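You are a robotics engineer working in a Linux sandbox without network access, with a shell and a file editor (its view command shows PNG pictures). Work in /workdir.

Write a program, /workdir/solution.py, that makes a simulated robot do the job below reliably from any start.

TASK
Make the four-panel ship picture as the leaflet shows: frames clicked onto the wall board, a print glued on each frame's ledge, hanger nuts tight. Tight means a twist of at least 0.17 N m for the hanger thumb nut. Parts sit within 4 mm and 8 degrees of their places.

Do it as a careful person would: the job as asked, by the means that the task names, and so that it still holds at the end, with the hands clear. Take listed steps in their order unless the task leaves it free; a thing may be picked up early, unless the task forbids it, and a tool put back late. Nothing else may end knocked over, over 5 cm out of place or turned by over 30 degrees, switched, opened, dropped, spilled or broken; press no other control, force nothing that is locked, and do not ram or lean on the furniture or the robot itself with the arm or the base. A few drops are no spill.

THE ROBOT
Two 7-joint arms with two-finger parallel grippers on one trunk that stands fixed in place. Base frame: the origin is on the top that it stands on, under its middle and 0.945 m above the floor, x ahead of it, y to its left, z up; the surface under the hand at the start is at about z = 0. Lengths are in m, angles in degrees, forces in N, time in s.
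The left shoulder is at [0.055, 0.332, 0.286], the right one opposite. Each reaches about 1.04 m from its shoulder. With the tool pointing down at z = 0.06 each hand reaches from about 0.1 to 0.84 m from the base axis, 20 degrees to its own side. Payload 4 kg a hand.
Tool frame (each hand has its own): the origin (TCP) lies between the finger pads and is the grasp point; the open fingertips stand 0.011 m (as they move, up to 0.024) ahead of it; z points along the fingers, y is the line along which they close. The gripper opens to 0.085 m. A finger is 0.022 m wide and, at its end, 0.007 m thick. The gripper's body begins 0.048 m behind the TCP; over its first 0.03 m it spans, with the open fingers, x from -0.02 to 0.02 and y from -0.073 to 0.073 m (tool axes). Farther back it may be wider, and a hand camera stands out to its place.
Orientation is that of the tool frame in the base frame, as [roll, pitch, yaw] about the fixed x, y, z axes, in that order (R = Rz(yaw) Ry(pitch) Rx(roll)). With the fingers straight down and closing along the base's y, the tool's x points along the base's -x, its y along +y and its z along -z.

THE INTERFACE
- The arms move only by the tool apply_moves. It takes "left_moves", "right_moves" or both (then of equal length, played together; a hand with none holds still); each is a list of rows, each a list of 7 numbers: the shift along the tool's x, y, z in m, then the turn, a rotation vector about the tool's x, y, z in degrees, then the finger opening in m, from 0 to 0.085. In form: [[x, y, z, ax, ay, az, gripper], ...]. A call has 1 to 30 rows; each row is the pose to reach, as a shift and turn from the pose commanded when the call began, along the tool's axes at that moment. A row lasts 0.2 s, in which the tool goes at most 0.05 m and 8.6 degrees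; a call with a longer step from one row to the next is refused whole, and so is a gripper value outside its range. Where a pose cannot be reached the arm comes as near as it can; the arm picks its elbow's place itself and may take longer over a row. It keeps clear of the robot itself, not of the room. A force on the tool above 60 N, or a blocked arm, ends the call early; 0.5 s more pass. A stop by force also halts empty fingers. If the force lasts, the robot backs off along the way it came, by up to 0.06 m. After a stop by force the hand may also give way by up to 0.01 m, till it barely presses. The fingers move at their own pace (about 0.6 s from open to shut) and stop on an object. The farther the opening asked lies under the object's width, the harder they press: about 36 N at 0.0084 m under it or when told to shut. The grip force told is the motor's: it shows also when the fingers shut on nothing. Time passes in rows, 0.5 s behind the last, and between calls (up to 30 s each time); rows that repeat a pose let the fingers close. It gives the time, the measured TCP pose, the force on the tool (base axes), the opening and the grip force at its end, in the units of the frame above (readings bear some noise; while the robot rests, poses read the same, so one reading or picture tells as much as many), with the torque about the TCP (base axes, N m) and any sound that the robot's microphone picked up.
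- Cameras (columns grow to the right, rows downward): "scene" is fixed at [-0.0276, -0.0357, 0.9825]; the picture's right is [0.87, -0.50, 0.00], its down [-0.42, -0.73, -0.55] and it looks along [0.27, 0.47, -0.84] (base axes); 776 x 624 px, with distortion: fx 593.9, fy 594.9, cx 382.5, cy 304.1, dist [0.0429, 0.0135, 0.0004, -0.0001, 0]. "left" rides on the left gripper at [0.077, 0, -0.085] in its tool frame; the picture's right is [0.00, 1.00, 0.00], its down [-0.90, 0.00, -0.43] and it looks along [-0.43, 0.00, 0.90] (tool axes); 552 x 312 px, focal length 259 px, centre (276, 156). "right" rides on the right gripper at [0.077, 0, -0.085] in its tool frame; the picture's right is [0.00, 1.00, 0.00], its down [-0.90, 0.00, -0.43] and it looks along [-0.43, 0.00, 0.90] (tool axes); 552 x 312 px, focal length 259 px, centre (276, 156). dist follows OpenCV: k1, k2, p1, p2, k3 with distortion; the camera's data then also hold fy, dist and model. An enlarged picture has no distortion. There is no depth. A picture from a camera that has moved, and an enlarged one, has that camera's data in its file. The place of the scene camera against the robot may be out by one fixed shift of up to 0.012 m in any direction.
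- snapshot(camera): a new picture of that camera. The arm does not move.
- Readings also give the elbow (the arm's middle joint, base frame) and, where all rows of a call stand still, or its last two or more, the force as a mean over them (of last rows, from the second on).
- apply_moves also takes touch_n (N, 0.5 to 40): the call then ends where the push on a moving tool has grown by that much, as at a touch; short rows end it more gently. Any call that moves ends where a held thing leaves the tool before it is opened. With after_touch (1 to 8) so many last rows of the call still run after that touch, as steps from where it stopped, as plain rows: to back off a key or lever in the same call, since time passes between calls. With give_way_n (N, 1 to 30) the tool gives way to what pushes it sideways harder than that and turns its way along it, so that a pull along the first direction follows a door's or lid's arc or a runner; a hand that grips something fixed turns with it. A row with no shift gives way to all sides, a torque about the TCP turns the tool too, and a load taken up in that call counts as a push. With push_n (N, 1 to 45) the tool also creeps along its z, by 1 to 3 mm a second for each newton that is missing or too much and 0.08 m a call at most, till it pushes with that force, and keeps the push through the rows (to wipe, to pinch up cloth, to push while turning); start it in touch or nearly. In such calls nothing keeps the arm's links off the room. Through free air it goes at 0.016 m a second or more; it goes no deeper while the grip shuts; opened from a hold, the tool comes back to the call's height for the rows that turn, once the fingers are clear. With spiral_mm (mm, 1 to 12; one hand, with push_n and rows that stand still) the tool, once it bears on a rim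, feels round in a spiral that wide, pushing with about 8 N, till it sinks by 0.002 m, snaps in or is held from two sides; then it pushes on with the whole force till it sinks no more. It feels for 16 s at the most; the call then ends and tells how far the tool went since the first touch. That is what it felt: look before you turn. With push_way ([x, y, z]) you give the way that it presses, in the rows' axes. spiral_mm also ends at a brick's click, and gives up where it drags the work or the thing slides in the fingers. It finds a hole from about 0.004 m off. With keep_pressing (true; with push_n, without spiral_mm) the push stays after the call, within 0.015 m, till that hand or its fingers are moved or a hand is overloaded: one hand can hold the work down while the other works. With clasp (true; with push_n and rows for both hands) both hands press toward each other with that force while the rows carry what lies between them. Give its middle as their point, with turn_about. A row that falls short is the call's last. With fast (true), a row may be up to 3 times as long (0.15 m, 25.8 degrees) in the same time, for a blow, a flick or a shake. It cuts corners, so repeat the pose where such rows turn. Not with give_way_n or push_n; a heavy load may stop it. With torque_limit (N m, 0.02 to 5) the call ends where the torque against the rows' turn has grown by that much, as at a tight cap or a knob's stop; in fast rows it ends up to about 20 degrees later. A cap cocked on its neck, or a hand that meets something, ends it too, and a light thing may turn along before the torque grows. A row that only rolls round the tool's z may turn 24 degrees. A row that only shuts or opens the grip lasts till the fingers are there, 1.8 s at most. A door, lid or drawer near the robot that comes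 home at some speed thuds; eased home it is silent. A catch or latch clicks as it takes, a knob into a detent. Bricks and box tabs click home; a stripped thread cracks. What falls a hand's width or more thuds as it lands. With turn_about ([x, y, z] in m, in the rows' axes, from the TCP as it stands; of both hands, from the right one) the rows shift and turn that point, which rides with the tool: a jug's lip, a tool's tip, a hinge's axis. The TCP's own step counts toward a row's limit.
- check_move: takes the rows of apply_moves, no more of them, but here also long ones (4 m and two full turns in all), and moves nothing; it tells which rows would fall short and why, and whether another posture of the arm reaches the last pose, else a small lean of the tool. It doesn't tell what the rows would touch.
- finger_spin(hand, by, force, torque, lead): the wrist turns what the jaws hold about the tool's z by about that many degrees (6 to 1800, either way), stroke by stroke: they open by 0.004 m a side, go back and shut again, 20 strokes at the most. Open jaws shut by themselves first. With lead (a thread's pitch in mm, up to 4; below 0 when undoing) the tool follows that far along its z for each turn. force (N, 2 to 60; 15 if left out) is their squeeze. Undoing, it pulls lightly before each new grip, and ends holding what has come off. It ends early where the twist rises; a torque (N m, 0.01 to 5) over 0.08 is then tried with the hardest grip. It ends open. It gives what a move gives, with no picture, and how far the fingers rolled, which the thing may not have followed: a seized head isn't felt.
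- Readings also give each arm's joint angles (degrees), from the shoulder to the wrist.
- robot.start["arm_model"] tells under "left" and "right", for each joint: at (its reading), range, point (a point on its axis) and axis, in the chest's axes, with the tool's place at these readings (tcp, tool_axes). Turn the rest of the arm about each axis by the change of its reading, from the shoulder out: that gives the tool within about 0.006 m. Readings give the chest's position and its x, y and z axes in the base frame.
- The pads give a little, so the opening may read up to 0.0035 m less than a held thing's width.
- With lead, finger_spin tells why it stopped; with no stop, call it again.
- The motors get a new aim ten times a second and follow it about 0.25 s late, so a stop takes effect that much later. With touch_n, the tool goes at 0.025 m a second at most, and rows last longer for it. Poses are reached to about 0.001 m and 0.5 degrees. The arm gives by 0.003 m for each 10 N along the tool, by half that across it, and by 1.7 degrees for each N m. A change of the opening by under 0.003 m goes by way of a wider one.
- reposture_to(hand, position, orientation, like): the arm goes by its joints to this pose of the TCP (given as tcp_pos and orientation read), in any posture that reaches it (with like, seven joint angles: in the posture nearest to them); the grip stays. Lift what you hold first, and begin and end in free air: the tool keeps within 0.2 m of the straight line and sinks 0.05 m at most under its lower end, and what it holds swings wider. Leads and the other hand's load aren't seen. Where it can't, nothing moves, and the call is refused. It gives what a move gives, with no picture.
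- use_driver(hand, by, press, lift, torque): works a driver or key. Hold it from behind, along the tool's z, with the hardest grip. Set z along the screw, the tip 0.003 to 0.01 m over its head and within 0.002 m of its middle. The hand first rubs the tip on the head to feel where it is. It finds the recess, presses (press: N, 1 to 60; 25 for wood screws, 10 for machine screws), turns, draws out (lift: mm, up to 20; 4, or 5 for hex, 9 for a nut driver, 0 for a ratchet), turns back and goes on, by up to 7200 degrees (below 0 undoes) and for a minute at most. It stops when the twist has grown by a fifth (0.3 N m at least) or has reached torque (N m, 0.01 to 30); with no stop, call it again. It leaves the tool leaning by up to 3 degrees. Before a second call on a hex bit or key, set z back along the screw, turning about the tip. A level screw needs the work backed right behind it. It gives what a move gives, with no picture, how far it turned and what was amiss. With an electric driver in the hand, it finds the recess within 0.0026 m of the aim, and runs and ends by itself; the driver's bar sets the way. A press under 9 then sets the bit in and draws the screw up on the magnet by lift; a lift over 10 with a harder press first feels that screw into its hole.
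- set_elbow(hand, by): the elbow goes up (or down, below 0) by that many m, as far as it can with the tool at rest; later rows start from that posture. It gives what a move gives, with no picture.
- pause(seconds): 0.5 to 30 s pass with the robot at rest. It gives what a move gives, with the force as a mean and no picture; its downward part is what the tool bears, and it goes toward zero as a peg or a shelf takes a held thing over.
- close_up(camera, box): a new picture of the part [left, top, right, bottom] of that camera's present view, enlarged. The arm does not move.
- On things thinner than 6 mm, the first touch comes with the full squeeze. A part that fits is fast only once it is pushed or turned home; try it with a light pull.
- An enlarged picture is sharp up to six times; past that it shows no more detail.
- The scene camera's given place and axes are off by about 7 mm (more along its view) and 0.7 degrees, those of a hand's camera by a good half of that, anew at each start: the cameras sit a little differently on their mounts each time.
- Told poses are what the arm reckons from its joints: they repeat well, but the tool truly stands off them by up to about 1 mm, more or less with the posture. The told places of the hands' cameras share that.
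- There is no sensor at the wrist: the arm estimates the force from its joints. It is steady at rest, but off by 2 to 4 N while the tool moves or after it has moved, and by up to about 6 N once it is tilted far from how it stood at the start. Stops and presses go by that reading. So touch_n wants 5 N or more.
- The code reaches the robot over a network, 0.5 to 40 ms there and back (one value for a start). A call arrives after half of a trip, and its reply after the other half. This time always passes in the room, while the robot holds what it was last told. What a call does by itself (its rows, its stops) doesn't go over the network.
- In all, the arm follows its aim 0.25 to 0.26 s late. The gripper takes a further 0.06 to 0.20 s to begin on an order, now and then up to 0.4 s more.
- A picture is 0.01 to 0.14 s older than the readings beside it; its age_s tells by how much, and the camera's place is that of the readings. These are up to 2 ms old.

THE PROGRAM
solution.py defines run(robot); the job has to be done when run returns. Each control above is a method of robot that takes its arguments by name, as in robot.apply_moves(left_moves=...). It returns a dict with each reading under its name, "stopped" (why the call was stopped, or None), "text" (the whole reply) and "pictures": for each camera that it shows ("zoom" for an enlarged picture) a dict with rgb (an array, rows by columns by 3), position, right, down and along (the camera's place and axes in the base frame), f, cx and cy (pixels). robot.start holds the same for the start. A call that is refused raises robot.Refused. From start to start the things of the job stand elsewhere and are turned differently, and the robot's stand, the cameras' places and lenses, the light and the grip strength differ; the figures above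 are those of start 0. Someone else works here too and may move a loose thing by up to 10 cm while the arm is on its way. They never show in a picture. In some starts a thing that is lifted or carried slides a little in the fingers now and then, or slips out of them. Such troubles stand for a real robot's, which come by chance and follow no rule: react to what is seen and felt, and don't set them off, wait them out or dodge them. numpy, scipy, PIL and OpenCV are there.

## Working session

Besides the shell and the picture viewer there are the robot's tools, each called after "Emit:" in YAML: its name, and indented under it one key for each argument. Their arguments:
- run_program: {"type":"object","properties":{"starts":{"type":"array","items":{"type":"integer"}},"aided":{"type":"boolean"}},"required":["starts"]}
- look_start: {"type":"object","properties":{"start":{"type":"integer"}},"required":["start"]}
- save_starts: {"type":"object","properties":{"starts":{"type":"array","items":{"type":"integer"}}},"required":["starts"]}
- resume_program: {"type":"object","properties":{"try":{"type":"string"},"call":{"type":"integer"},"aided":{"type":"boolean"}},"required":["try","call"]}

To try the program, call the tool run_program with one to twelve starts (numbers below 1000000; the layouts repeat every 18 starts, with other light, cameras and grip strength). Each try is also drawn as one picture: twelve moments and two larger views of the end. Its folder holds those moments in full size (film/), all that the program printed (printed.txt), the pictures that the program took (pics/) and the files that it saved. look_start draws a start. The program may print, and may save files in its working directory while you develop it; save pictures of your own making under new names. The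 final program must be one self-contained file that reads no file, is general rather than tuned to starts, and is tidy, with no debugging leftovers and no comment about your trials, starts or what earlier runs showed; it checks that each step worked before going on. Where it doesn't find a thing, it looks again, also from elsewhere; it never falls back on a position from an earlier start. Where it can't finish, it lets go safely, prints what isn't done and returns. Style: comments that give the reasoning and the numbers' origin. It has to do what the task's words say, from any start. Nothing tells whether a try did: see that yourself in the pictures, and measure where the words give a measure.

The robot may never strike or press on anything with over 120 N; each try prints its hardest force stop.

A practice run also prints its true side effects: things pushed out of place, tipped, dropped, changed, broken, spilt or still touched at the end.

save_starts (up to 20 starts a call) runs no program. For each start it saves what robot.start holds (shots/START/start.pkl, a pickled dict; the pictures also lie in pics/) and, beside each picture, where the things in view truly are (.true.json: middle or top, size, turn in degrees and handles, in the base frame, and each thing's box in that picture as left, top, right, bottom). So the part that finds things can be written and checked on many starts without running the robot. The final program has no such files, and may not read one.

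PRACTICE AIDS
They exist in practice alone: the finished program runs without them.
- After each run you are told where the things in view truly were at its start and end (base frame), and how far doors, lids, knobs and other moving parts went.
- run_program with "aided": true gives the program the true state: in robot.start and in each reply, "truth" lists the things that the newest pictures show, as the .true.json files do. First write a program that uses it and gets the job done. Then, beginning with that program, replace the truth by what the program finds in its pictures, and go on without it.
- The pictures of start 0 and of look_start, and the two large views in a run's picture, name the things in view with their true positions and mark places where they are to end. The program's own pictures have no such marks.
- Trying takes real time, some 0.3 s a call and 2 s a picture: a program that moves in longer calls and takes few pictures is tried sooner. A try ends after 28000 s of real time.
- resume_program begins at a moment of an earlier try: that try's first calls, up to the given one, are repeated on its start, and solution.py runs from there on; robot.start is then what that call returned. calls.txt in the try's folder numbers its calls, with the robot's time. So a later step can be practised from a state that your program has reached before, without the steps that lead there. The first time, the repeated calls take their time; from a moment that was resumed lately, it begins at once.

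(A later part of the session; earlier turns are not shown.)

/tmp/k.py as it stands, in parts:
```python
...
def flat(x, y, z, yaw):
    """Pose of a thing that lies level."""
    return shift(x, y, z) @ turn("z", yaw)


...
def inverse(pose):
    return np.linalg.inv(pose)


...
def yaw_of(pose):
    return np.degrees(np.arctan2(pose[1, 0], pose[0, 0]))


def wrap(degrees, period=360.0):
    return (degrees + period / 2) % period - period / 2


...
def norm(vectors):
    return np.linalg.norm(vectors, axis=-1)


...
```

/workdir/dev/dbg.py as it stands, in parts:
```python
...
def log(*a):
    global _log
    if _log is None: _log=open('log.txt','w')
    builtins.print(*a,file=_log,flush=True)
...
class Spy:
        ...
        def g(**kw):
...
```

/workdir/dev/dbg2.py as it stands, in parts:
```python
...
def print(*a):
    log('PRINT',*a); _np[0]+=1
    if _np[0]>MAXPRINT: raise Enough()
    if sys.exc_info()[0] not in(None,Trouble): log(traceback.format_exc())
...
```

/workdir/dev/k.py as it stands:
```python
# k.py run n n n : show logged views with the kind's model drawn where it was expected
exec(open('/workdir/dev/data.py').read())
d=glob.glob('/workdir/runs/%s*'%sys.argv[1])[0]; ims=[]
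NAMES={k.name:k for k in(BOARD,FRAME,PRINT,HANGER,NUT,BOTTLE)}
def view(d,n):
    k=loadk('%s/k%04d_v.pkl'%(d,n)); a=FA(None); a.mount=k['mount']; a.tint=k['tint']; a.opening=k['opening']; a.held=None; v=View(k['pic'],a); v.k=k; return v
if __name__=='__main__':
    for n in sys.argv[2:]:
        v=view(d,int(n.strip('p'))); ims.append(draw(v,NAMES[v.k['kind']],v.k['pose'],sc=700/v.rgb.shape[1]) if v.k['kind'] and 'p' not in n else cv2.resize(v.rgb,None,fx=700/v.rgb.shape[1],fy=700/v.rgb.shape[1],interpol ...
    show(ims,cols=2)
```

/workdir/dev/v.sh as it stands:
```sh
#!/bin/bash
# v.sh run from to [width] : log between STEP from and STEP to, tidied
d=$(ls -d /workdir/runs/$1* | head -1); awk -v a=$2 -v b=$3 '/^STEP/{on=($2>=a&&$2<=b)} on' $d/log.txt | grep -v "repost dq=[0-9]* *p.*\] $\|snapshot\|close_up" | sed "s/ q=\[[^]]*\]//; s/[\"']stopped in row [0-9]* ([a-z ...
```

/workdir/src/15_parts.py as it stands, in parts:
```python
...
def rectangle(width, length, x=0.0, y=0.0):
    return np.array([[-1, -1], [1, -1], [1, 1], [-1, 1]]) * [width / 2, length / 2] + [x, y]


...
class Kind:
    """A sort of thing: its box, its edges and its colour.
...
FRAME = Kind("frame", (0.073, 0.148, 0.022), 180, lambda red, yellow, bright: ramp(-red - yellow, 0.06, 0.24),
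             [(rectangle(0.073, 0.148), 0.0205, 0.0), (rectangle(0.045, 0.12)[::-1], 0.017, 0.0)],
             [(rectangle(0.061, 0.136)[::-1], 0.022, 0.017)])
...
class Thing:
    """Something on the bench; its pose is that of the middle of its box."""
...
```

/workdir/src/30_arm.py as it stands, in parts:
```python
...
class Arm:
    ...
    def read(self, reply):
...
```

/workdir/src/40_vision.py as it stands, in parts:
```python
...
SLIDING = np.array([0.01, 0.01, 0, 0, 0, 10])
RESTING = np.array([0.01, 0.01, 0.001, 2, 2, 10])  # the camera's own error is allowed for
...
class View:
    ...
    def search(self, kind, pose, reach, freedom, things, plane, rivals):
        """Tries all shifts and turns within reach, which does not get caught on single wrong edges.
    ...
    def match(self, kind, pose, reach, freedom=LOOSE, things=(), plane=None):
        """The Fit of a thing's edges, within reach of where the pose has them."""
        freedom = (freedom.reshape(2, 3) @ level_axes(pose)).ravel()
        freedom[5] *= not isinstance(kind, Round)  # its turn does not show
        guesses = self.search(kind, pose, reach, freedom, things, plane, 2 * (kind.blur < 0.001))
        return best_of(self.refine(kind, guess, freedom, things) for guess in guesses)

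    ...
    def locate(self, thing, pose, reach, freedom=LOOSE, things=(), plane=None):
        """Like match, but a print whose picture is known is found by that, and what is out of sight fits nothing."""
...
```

View /workdir/v/m.png

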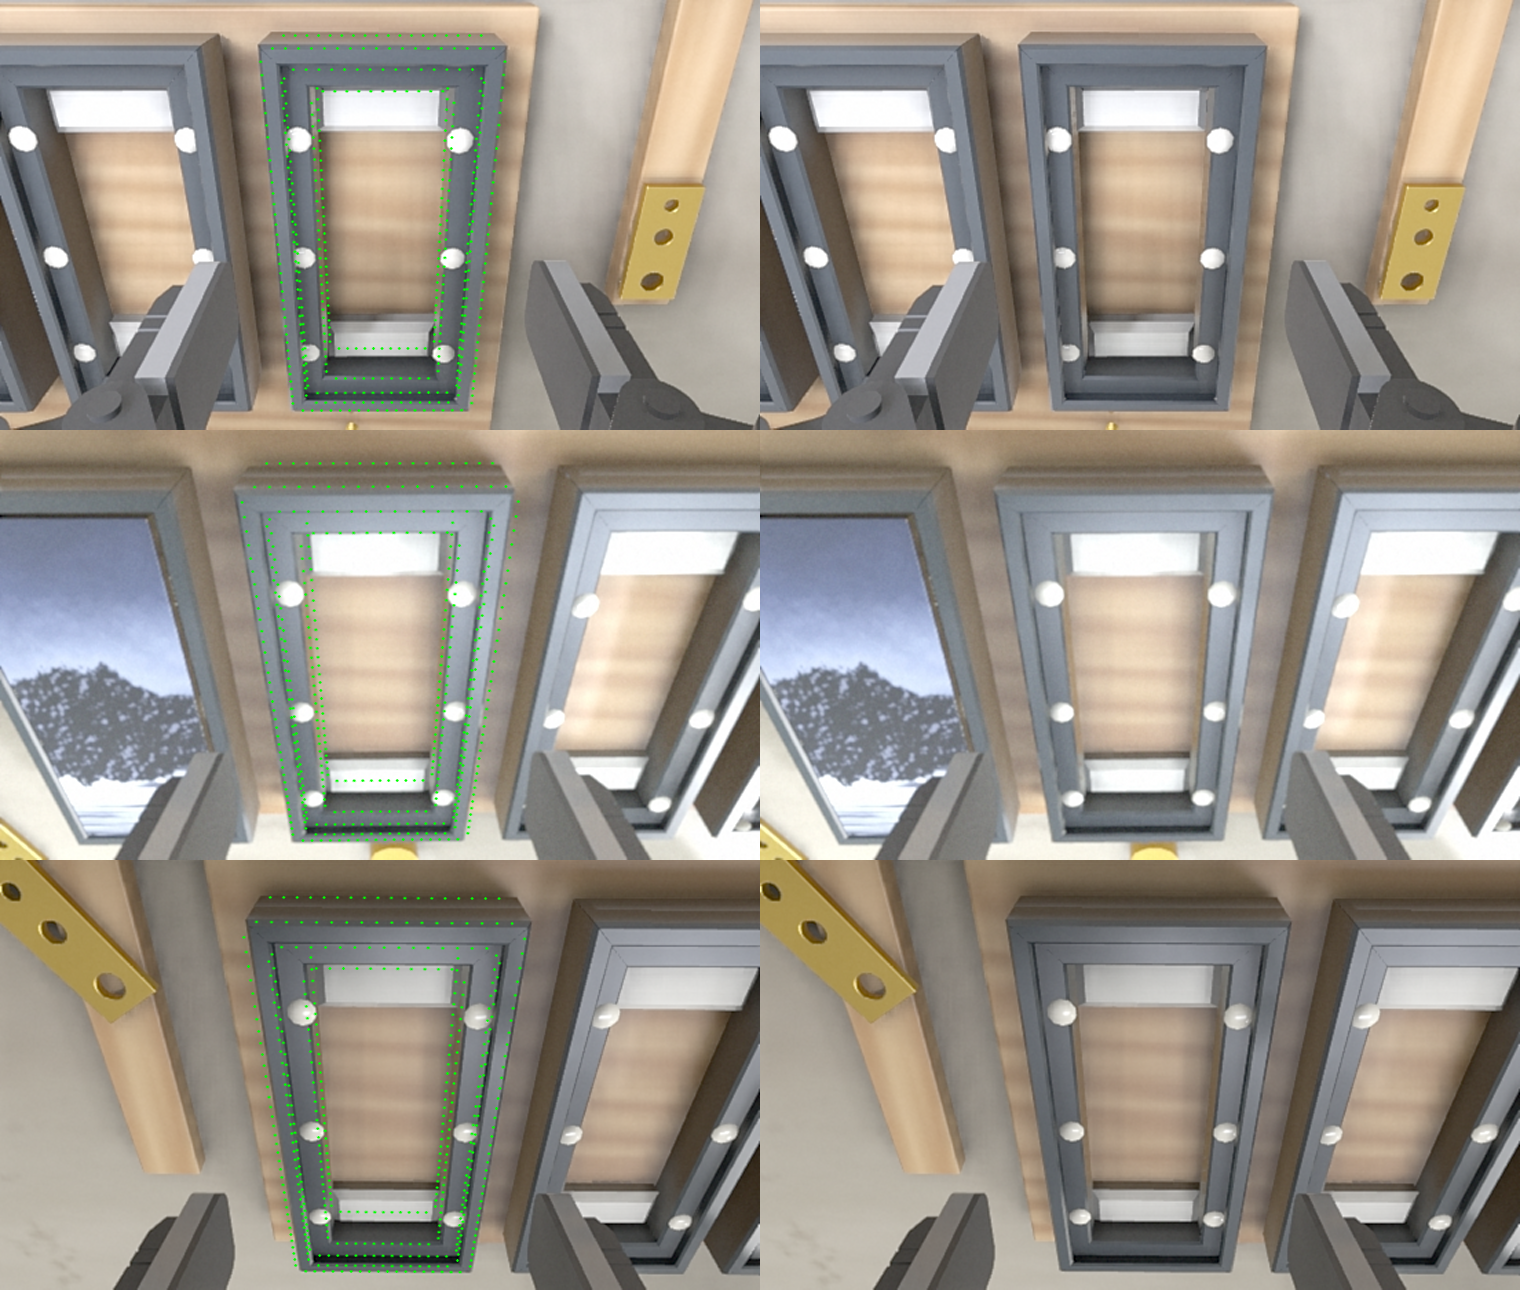

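```bash
cd /workdir; cat > dev/t_mark.py <<'EOF'
import sys; A=sys.argv[1:]; sys.argv=['','035']
exec(open('/workdir/dev/k.py').read().split("if __name__")[0])
import os,re,multiprocessing as mp
def cases():
    for f in sorted(glob.glob('/workdir/runs/039*/log.txt')+glob.glob('/workdir/runs/04*/log.txt')):
        L=open(f,errors='ignore').read().split('\n')
        for i,l in enumerate(L):
            if re.match(r'    ~(board_by_mark|mounted_frame) frame',l) and '#' in L[i-1]: yield os.path.dirname(f),int(re.search(r'#(\d+)',L[i-1])[1])
exec(open('/workdir/dev/t_mark_v.py').read())
def one(c):
    v=view(*c); g=v.k['pose']; u=min([u for u in v.k['truth'] if 'box frame' in u['name']],key=lambda u:norm(u['centre']-g[:3,3])); T=flat(*u['centre'],yaw_of(g)+wrap(u['yaw']-yaw_of(g),180))
    rng=np.random.default_rng(c[1]); out=[]
    for f in V:
        r=[]
        for g2 in(g,g@flat(*rng.uniform(-.002,.002,2),0,rng.uniform(-1,1))):
            p,s=f(v,g2); r.append([*((inverse(T)@p)[:2,3]*1e3),yaw_of(inverse(T)@p),s])
        out.append(r)
    return out
if __name__=='__main__':
    cv2.setNumThreads(1); C=list(cases())
    with mp.Pool(2) as P: R=np.array(P.map(one,C))
    np.set_printoptions(precision=1)
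    for i,f in enumerate(V):
        e=R[:,i].reshape(-1,4); print(f.__name__,'rms',np.sqrt((e[:,:3]**2).mean(0)).round(2).tolist(),'max',abs(e[:,:3]).max(0),'bad',(abs(e[:,1])>2.2).sum(),'of',len(e),'share min %.2f med %.2f'%(e[:,3].min(),np.median(e[:,3])))
    if A:
        for c,r in zip(C,R): print(os.path.basename(c[0])[9:],c[1],*[x[0,:2] for x in r])
EOF
cat > dev/t_mark_v.py <<'EOF'
def K(foot,clips,outfoot=0.0):
    return Kind("frame", FRAME.size, 180, None,[(rectangle(0.073, 0.148), 0.0205, outfoot), (rectangle(0.045, 0.12)[::-1], 0.017, foot)]+[(rectangle(0.0443,0.0183,0,y),.0057,None) for y in(-.0505,.0505) if clips],[(rectangle(0.061, 0.136)[::-1], 0.022, 0.017)])
def L(v,k,g,r=.005,f=SLIDING): x=v.locate(Thing(k,g),g,r,f); return x.pose,x.share
def cur(v,g): return L(v,FRAME,g)
def rest(v,g): return L(v,FRAME,g,f=RESTING)
KB=K(.0057,False); KN=K(None,False); KC=K(None,True); KD=K(None,True,None); KE=K(None,False,None)
def foot57(v,g): return L(v,KB,g)
def nofoot(v,g): return L(v,KN,g)
def clips(v,g): return L(v,KC,g)
def clips2(v,g): return L(v,KD,g)
def clips_ref(v,g): return L(v,KE,L(v,KD,g)[0],.001)
V=[cur,rest,foot57,nofoot,clips,clips2,clips_ref]
EOF
OMP_NUM_THREADS=1 python3 dev/t_mark.py v
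```

```text
cur rms [0.85, 2.0, 0.32] max [1.7 6.6 0.7] bad 6 of 56 share min 0.71 med 0.82
rest rms [0.84, 0.94, 0.32] max [1.6 1.7 0.6] bad 0 of 56 share min 0.74 med 0.84
foot57 rms [0.89, 1.26, 0.38] max [1.8 6.2 1. ] bad 2 of 56 share min 0.61 med 0.82
nofoot rms [0.89, 0.88, 0.33] max [1.6 1.5 0.6] bad 0 of 56 share min 0.70 med 0.86
clips rms [0.87, 0.98, 0.33] max [1.7 3.2 0.7] bad 1 of 56 share min 0.68 med 0.87
clips2 rms [0.87, 0.92, 0.32] max [1.7 1.6 0.7] bad 0 of 56 share min 0.66 med 0.85
clips_ref rms [0.88, 0.94, 0.32] max [1.7 1.7 0.6] bad 0 of 56 share min 0.72 med 0.88
0 292 [ 0.9 -0.1] [ 0.9 -0.2] [ 0.9 -0.1] [ 0.9 -0.1] [ 0.9 -0.2] [ 0.9 -0.6] [ 0.9 -0.6]
0 351 [ 0.9 -0.7] [ 0.9 -0.8] [ 0.4 -0.8] [ 1.  -0.6] [ 1.  -0.7] [ 1.1 -1.1] [ 1.  -1.1]
0 418 [ 0.4 -1.3] [ 0.4 -1.2] [ 0.4 -1.3] [ 0.4 -1.3] [ 0.4 -1.2] [ 0.4 -0.7] [ 0.4 -0.7]
0 477 [-0.1 -0. ] [-0.1 -0. ] [-0.1 -0. ] [-0.1 -0. ] [-0.1 -0. ] [-0.1 -0. ] [-0.1 -0. ]
153 276 [-0.3  1.3] [-0.3  1.2] [-0.3  1.2] [-0.3  0.8] [-0.3  1.1] [-0.3  0.8] [-0.3  0.8]
153 311 [-0.2  1.1] [-0.2  1. ] [0.6 1. ] [-0.2  1.1] [-0.2  1. ] [-0.2  1. ] [-0.2  1.1]
153 345 [-0.   1.2] [-0.   1.2] [0.  1.2] [-0.   1.2] [-0.   1.2] [-0.   1.2] [-0.   1.2]
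153 382 [-0.   1.2] [-0.   1.1] [0.1 1.2] [-0.   1.2] [-0.   1.2] [-0.   1.2] [-0.   1.2]
156 282 [ 1.  -1.3] [ 1.  -1.4] [ 1.  -1.3] [ 1.  -1.2] [ 1.  -1.3] [ 1.  -1.6] [ 1.  -1.5]
156 317 [ 0.3 -1.2] [ 0.3 -1.4] [ 0.3 -1.3] [ 0.3 -1.2] [ 0.3 -1.3] [ 0.3 -1.2] [ 0.3 -1.2]
156 353 [ 1.  -1.5] [ 1.  -1.7] [ 1.  -1.5] [ 1.  -1.5] [ 1.  -1.5] [ 1.  -1.4] [ 1.  -1.4]
156 390 [ 1.  -1.4] [ 1.  -1.4] [ 1.  -1.3] [ 1.  -1.3] [ 1.  -1.3] [ 1.  -1.3] [ 1.  -1.3]
158 297 [0.6 4.6] [ 0.6 -1.2] [ 0.7 -1.1] [ 0.6 -1.1] [ 0.6 -1.2] [ 0.6 -1.2] [ 0.6 -1.2]
161 297 [-1.7 -0.3] [-1.6 -0.5] [-1.6 -0.3] [-1.6 -0.2] [-1.7 -0.4] [-1.6 -0.5] [-1.7 -0.4]
161 332 [-1.5 -6.2] [-1.5 -0.3] [-0.8 -2.3] [-1.5 -0.4] [-1.5 -0.3] [-1.5 -0.2] [-1.5 -0.2]
162 277 [ 0.2 -0.2] [ 0.2 -0.3] [ 0.2 -0.2] [ 0.2 -0.2] [ 0.2 -0.2] [ 0.2 -0.5] [ 0.2 -0.5]
162 313 [ 0.1 -0.2] [ 0.1 -0.2] [ 0.8 -0.2] [ 0.1 -0.2] [ 0.1 -0.2] [ 0.1 -0.2] [ 0.1 -0.2]
162 348 [-0.2 -0. ] [-0.2 -0.2] [ 0.7 -0.1] [ 0.5 -0.1] [0.1 0.1] [ 0.1 -0.1] [ 0.6 -0.2]
162 383 [ 0.1 -0.1] [ 0.1 -0.1] [ 0.2 -0.1] [ 0.1 -0.1] [ 0.1 -0.1] [ 0.1 -0.1] [ 0.1 -0. ]
163 274 [ 1.2 -4.9] [1.2 1.5] [1.2 0.9] [1.2 0.9] [1.2 1. ] [1.2 1.1] [1.2 1.7]
169 289 [-0.8  1. ] [-0.8  0.8] [-0.8 -0.7] [-0.8  1.1] [-0.8 -0.7] [-0.8 -0.7] [-0.8 -0.7]
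169 324 [-0.9 -1. ] [-0.9 -1. ] [-0.9 -1.2] [-0.9 -1. ] [-0.9 -1. ] [-0.9 -1. ] [-0.9 -1. ]
169 358 [-0.9  0.2] [-0.9  0.2] [-1.3 -0.1] [-0.9  0.3] [-0.8  0. ] [-0.8 -0.3] [-0.8 -0.3]
169 393 [-1.   3.8] [-1.  -0.8] [-0.9 -0.3] [-1.  -0.3] [-0.9 -0.8] [-0.9 -1. ] [-1.  -0.9]
172 366 [1.1 1.2] [0.9 1. ] [0.9 1.2] [1.2 1.3] [1.2 1.3] [1.2 1.4] [1.2 1.4]
172 401 [1.2 0.8] [1.2 0.9] [1.8 0.8] [1.6 0.9] [1.3 0.9] [1.3 0.9] [1.5 0.8]
172 435 [1.2 0.6] [1.2 0.7] [1.2 0.6] [1.2 0.6] [1.2 0.6] [1.2 0.6] [1.2 0.6]
172 471 [1.1 0.7] [1.2 0.7] [1.1 0.6] [1.1 0.6] [1.1 0.7] [1.1 0.6] [1.1 0.6]
```

```bash
cd /workdir; cat >> dev/t_mark_v.py <<'EOF'
def nofoot_rest(v,g): return L(v,KN,g,f=RESTING)
def tops(v,g): return L(v,KE,g)
def tops_rest(v,g): return L(v,KE,g,f=RESTING)
def nofoot8(v,g): return L(v,KN,g,.008)
def nofoot_rest8(v,g): return L(v,KN,g,.008,RESTING)
def clips28(v,g): return L(v,KD,g,.008)
def clips2r8(v,g): return L(v,KD,g,.008,RESTING)
V=[nofoot_rest,tops,tops_rest,nofoot8,nofoot_rest8,clips28,clips2r8]
EOF
OMP_NUM_THREADS=1 python3 dev/t_mark.py; dev/v.sh 039_start163 8 8 175 | grep -av "^  File\|^    [a-z~^]*[ (.=]\|^Trace\|^$\|^    [~^]*$\|repost" | head -34; grep -a "~ease_in" runs/039_start{163,161,158}/log.txt | cut -c15-170 | awk 'NR%14<5'
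```

```text
nofoot_rest rms [0.9, 0.93, 0.33] max [1.6 1.7 0.6] bad 0 of 56 share min 0.79 med 0.88
tops rms [0.89, 1.09, 0.32] max [1.7 4.6 0.6] bad 1 of 56 share min 0.73 med 0.86
tops_rest rms [0.9, 0.94, 0.33] max [1.6 1.8 0.6] bad 0 of 56 share min 0.76 med 0.87
nofoot8 rms [0.9, 0.88, 0.33] max [1.7 1.5 0.6] bad 0 of 56 share min 0.70 med 0.87
nofoot_rest8 rms [0.89, 0.92, 0.32] max [1.6 1.7 0.6] bad 0 of 56 share min 0.79 med 0.88
clips28 rms [0.87, 0.92, 0.32] max [1.7 1.6 0.7] bad 0 of 56 share min 0.67 med 0.85
clips2r8 rms [0.88, 0.97, 0.33] max [1.7 1.7 0.7] bad 0 of 56 share min 0.74 med 0.87
STEP 8 press the rock print call 296 t 0
  #298 l t=609 2r[-0.2,0.2,48.0,0,0,0,36.0]  p=[251.4,592.1,71.3] f=[-0.4,0.1,2.3] w=36.1 gf=0.2 tz=-0.03 
  #299 l t=611 12r[0,0,18.0,0,0,0,36.0] T6 p=[251.7,592.6,63.3] f=[-0.5,0.9,1.7] w=36.1 gf=0.0 tz=0.08 [TOUCH
  #300 l t=612 2r[-0.1,0.2,-60.0,0,0,0,36.0]  p=[250.9,592.6,123.9] f=[-0.1,0.3,0.8] w=36.1 gf=0.1 tz=0.0 
    ~see_board board n=673 share=0.84/0.50 d=[0.7,0.3,0.0] r=[0,0,-0.3] | vs truth [0.7,0.1,-8.0] yaw -0.2 tilt 0/0
    ~ease_in print n=102 share=0.97/0.82 d=[0,-0.1,-0.5] r=[0.3,-1.2,-0.1] | vs truth [0.2,-0.3,-1.0] yaw -0.5 tilt 1/2
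    ~ease_in frame n=225 share=0.96/0.65 d=[0.5,-0.1,0.0] r=[0,0,-0.1] | vs truth [0.8,-0.1,0.0] yaw -0.3 tilt 0/0
  #306 l t=619 2r[-0.2,0.2,48.0,0,0,0,36.0]  p=[290.1,592.8,71.1] f=[-0.8,0.5,1.3] w=36.1 gf=0.0 tz=0.03 
  #307 l t=621 12r[0,0,18.0,0,0,0,36.0] T6 p=[290.5,592.8,61.8] f=[-1.4,1.7,1.4] w=36.1 gf=0.2 tz=-0.05 [TOUCH
  #308 l t=623 6r[3.0,-4.6,0,0,0,0.8,36.0] {'push_n': 5,'push_way': [0.0017453283658983092,-0.005235955856592884,0.9999847691815926]} p=[294.9,589.9,61.8] f=[-3.6,1.9,3.3] w=3
  #309 l t=625 9r[-8.0,-0.1,0,-0.3,0,-0.3,36.0] {'push_n': 5,'push_way': [0.0017453283658983086,-1.22514845490862e-16,0.9999984769132877]} p=[294.9,595.9,61.6] f=[-0.9,-3.3,4.
  #310 l t=626 2r[2.0,-0.2,0,0,-0.3,0.2,36.0] {'push_n': 5,'push_way': [-0.003490651415223732,-0.005235931932136362,0.9999801999887297]} p=[295.1,595.8,61.4] f=[-2.6,0.2,3.2] 
  #311 l t=628 5r[1.9,-4.0,-0.1,0.4,0,0.3,36.0] {'push_n': 5,'push_way': [0.00174532836589831,-0.012216982227695336,0.9999238466874082]} p=[298.1,594.8,61.4] f=[-6.5,1.8,6.4] 
  #312 l t=630 8r[0.9,7.0,0,-0.1,0,-0.2,36.0] {'push_n': 5,'push_way': [0.0017453283658983086,-0.0034906460986588498,0.9999923845803574]} p=[293.3,594.0,61.0] f=[-1.0,2.3,4.9]
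  #313 l t=631 2r[0.1,-1.8,0,-0.5,0.1,-0.2,36.0] {'push_n': 5,'push_way': [0.003490651415223732,0.0034906301489806813,0.9999878153526973]} p=[295.3,593.9,61.2] f=[-1.0,0.1,4.1
  #314 l t=632 3r[-0.4,0.6,-60.0,0,0,0,36.0]  p=[294.0,593.2,119.8] f=[-1.7,3.3,-0.3] w=36.1 gf=0.2 tz=0.05 
PRINT press the rock print: the rock print lay 4.1 mm high
  #315 l t=633 4r[0,0,0,0,0,0,36.0]  p=[293.9,593.1,119.3] f=[-0.3,3.2,0.5] w=36.1 gf=0.0 tz=0.07 
  #316 r t=634 4r[0,0,0,0,0,0,70.0]  p=[156.2,-589.5,368.3] f=[3.3,-1.2,0.2] w=70.4 gf=0.1 tz=0.12 
  #318 l t=636 2r[-0.2,0.2,48.0,0,0,0,36.0]  p=[251.6,591.9,70.7] f=[-0.8,0.7,1.0] w=36.1 gf=0.0 tz=0.04 
  #319 l t=639 13r[0,0,18.0,0,0,0,36.0] T6 p=[252.4,591.9,63.5] f=[-1.8,1.5,2.4] w=36.1 gf=0.4 tz=0.03 [TOUCH
  #320 l t=640 3r[0,0.1,-60.0,0,0,0,36.0]  p=[251.8,592.1,123.7] f=[-0.8,-0.2,-0.5] w=36.1 gf=0.0 tz=-0.02 
    ~see_board board n=636 share=0.81/0.51 d=[1.9,0.2,0.0] r=[0,0,0.1] | vs truth [0.9,-1.8,-8.0] yaw -0.1 tilt 0/0
    ~ease_in print n=101 share=0.90/0.78 d=[-0.1,0.1,-0.2] r=[0.4,-0.8,-0.1] | vs truth [0.2,-0.6,-1.1] yaw -0.6 tilt 2/2
    ~ease_in frame n=245 share=0.94/0.65 d=[-0.6,-0.3,0.0] r=[0,0,0.2] | vs truth [0.6,-0.9,0.0] yaw 0.1 tilt 0/0
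  #326 l t=647 2r[-0.2,0.2,48.0,0,0,0,36.0]  p=[290.1,591.5,71.4] f=[-1.9,0.4,0.2] w=36.1 gf=0.1 tz=-0.02 
  #327 l t=649 12r[0,0,18.0,0,0,0,36.0] T6 p=[290.0,591.1,62.1] f=[-0.5,1.0,1.6] w=36.1 gf=0.1 tz=0.1 [TOUCH
  #328 l t=651 6r[3.3,-4.5,0,0,0,0.3,36.0] {'push_n': 5,'push_way': [0.0017453283658983086,1.22514845490862e-16,0.9999984769132877]} p=[294.2,588.3,61.7] f=[-2.9,1.4,4.5] w=36
  #329 l t=653 8r[-7.6,-0.3,0,0.3,0.1,-0.3,36.0] {'push_n': 5,'push_way': [0.003490651415223732,-0.00523593193213636,0.9999801999887292]} p=[295.4,594.9,61.5] f=[-0.4,-0.4,3.6
  #330 l t=654 4r[3.0,1.0,0,0,-0.3,0.1,36.0] {'push_n': 5,'push_way': [-0.003490651415223732,1.220811646218678e-16,0.9999939076577905]} p=[294.6,594.2,61.9] f=[-0.8,4.1,6.4] w
  #331 l t=656 5r[2.3,-3.8,0,-0.5,0.3,0.1,36.0] {'push_n': 5,'push_way': [0.006981260297961552,0.008726322838859515,0.9999375546974741]} p=[297.1,591.1,61.6] f=[-1.2,2.2,4.3] 
  #332 l t=658 7r[-0.8,6.6,0,0.1,0.1,0,36.0] {'push_n': 5,'push_way': [0.003490651415223732,-0.0017453177327606498,0.9999923845803573]} p=[292.1,590.9,61.1] f=[0.4,0.9,2.7] w=
  #333 l t=659 3r[-0.9,-2.4,0,0.1,-0.4,-0.2,36.0] {'push_n': 5,'push_way': [-0.00523596383141958,-0.0017453044413689239,0.9999847691815926]} p=[293.3,590.8,61.2] f=[-0.9,0.3,4
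  #334 l t=660 3r[0.1,0,-60.0,0,0,0,36.0]  p=[293.3,591.2,119.6] f=[0.2,1.4,-0.9] w=36.1 gf=0.0 tz=0.02 
163/log.txt:    ~ease_in print n=102 share=0.97/0.82 d=[0.0, -0.1, -0.5] r=[0.3, -1.2, -0.1] | vs truth [0.2, -0.3, -1.0] yaw -0.5 tilt 1/2
163/log.txt:    ~ease_in frame n=225 share=0.96/0.65 d=[0.5, -0.1, 0.0] r=[0.0, 0.0, -0.1] | vs truth [0.8, -0.1, 0.0] yaw -0.3 tilt 0/0
163/log.txt:    ~ease_in print n=101 share=0.90/0.78 d=[-0.1, 0.1, -0.2] r=[0.4, -0.8, -0.1] | vs truth [0.2, -0.6, -1.1] yaw -0.6 tilt 2/2
163/log.txt:    ~ease_in frame n=245 share=0.94/0.65 d=[-0.6, -0.3, 0.0] r=[0.0, 0.0, 0.2] | vs truth [0.6, -0.9, 0.0] yaw 0.1 tilt 0/0
163/log.txt:    ~ease_in frame n=246 share=0.94/0.64 d=[-0.7, -0.1, 0.0] r=[0.0, 0.0, 0.3] | vs truth [0.7, -0.7, 0.0] yaw 0.1 tilt 0/0
163/log.txt:    ~ease_in print n=101 share=0.93/0.79 d=[-0.1, -0.0, -0.4] r=[0.5, -0.4, -0.0] | vs truth [-0.2, -0.6, -1.1] yaw -0.5 tilt 1/2
163/log.txt:    ~ease_in frame n=243 share=0.95/0.64 d=[-0.8, -0.8, 0.0] r=[0.0, 0.0, 0.3] | vs truth [0.4, -0.9, 0.0] yaw 0.1 tilt 0/0
161/log.txt:    ~ease_in print n=97 share=0.98/0.83 d=[-0.1, 1.1, 0.1] r=[4.4, 0.4, -0.1] | vs truth [-0.4, 0.6, 0.2] yaw -0.1 tilt 4/2
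161/log.txt:    ~ease_in frame n=209 share=0.86/0.54 d=[-0.2, 0.4, 0.0] r=[0.0, 0.0, -0.1] | vs truth [-0.6, 1.4, 0.0] yaw -0.0 tilt 0/0
161/log.txt:    ~ease_in frame n=226 share=0.80/0.52 d=[0.0, 0.7, 0.0] r=[0.0, 0.0, -0.2] | vs truth [-1.1, 1.4, 0.0] yaw -0.2 tilt 0/0
161/log.txt:    ~ease_in print n=101 share=0.95/0.80 d=[0.1, -0.0, -0.7] r=[-3.3, -3.1, 0.4] | vs truth [-1.3, 0.6, 0.2] yaw -0.1 tilt 3/2
161/log.txt:    ~ease_in frame n=230 share=0.89/0.58 d=[-0.4, -0.4, 0.0] r=[0.0, 0.0, -0.1] | vs truth [-2.0, 1.4, 0.0] yaw 0.0 tilt 0/0
161/log.txt:    ~ease_in print n=101 share=0.96/0.81 d=[0.1, 0.5, 0.1] r=[-2.2, -1.4, 0.0] | vs truth [-1.0, 0.3, 0.1] yaw -0.1 tilt 3/2
161/log.txt:    ~ease_in frame n=230 share=0.93/0.59 d=[0.2, 0.2, 0.0] r=[0.0, 0.0, -0.2] | vs truth [-1.8, 1.0, 0.0] yaw -0.1 tilt 0/0
158/log.txt:    ~ease_in frame n=200 share=0.90/0.70 d=[0.1, -0.5, 0.0] r=[0.0, 0.0, -0.6] | vs truth [-1.7, -2.0, 0.0] yaw -0.3 tilt 0/0
158/log.txt:    ~ease_in print n=98 share=0.84/0.69 d=[0.1, 0.3, -0.9] r=[-0.3, -2.1, 0.1] | vs truth [0.1, -0.7, -0.9] yaw 0.1 tilt 2/2
158/log.txt:    ~ease_in frame n=234 share=0.92/0.72 d=[-0.7, -0.5, 0.0] r=[0.0, 0.0, -0.8] | vs truth [-1.8, -0.9, 0.0] yaw -0.5 tilt 0/0
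158/log.txt:    ~ease_in print n=99 share=0.86/0.69 d=[0.1, 0.1, -1.2] r=[-0.2, -0.4, 0.0] | vs truth [0.0, -0.7, -0.8] yaw 0.1 tilt 2/2
158/log.txt:    ~ease_in frame n=195 share=0.90/0.71 d=[-0.3, -1.0, 0.0] r=[0.0, 0.0, -0.5] | vs truth [-1.8, -2.0, 0.0] yaw -0.3 tilt 0/0
```

```bash
cd /workdir; wc -l src/*.py; ls runs | tail -20; cat dev/mk.sh
```

```text
    95 src/10_head.py
   185 src/15_parts.py
   188 src/20_kin.py
   240 src/30_arm.py
   299 src/40_vision.py
   299 src/50_scout.py
   220 src/60_move.py
   491 src/70_job.py
  2017 total
038_start150
038_start153
038_start156
038_start157
038_start158
038_start159
038_start160
038_start161
038_start54
038_start72
039_start0
039_start153
039_start156
039_start158
039_start161
039_start162
039_start163
039_start169
039_start172
039_start72
#!/bin/bash
# mk.sh [experiment.py] : program + debugging + experiment -> solution.py
cd /workdir; cat src/[0-9]*.py dev/dbg.py dev/dbg2.py "$@" > solution.py; python3 -c "import ast;ast.parse(open('solution.py').read())"
```

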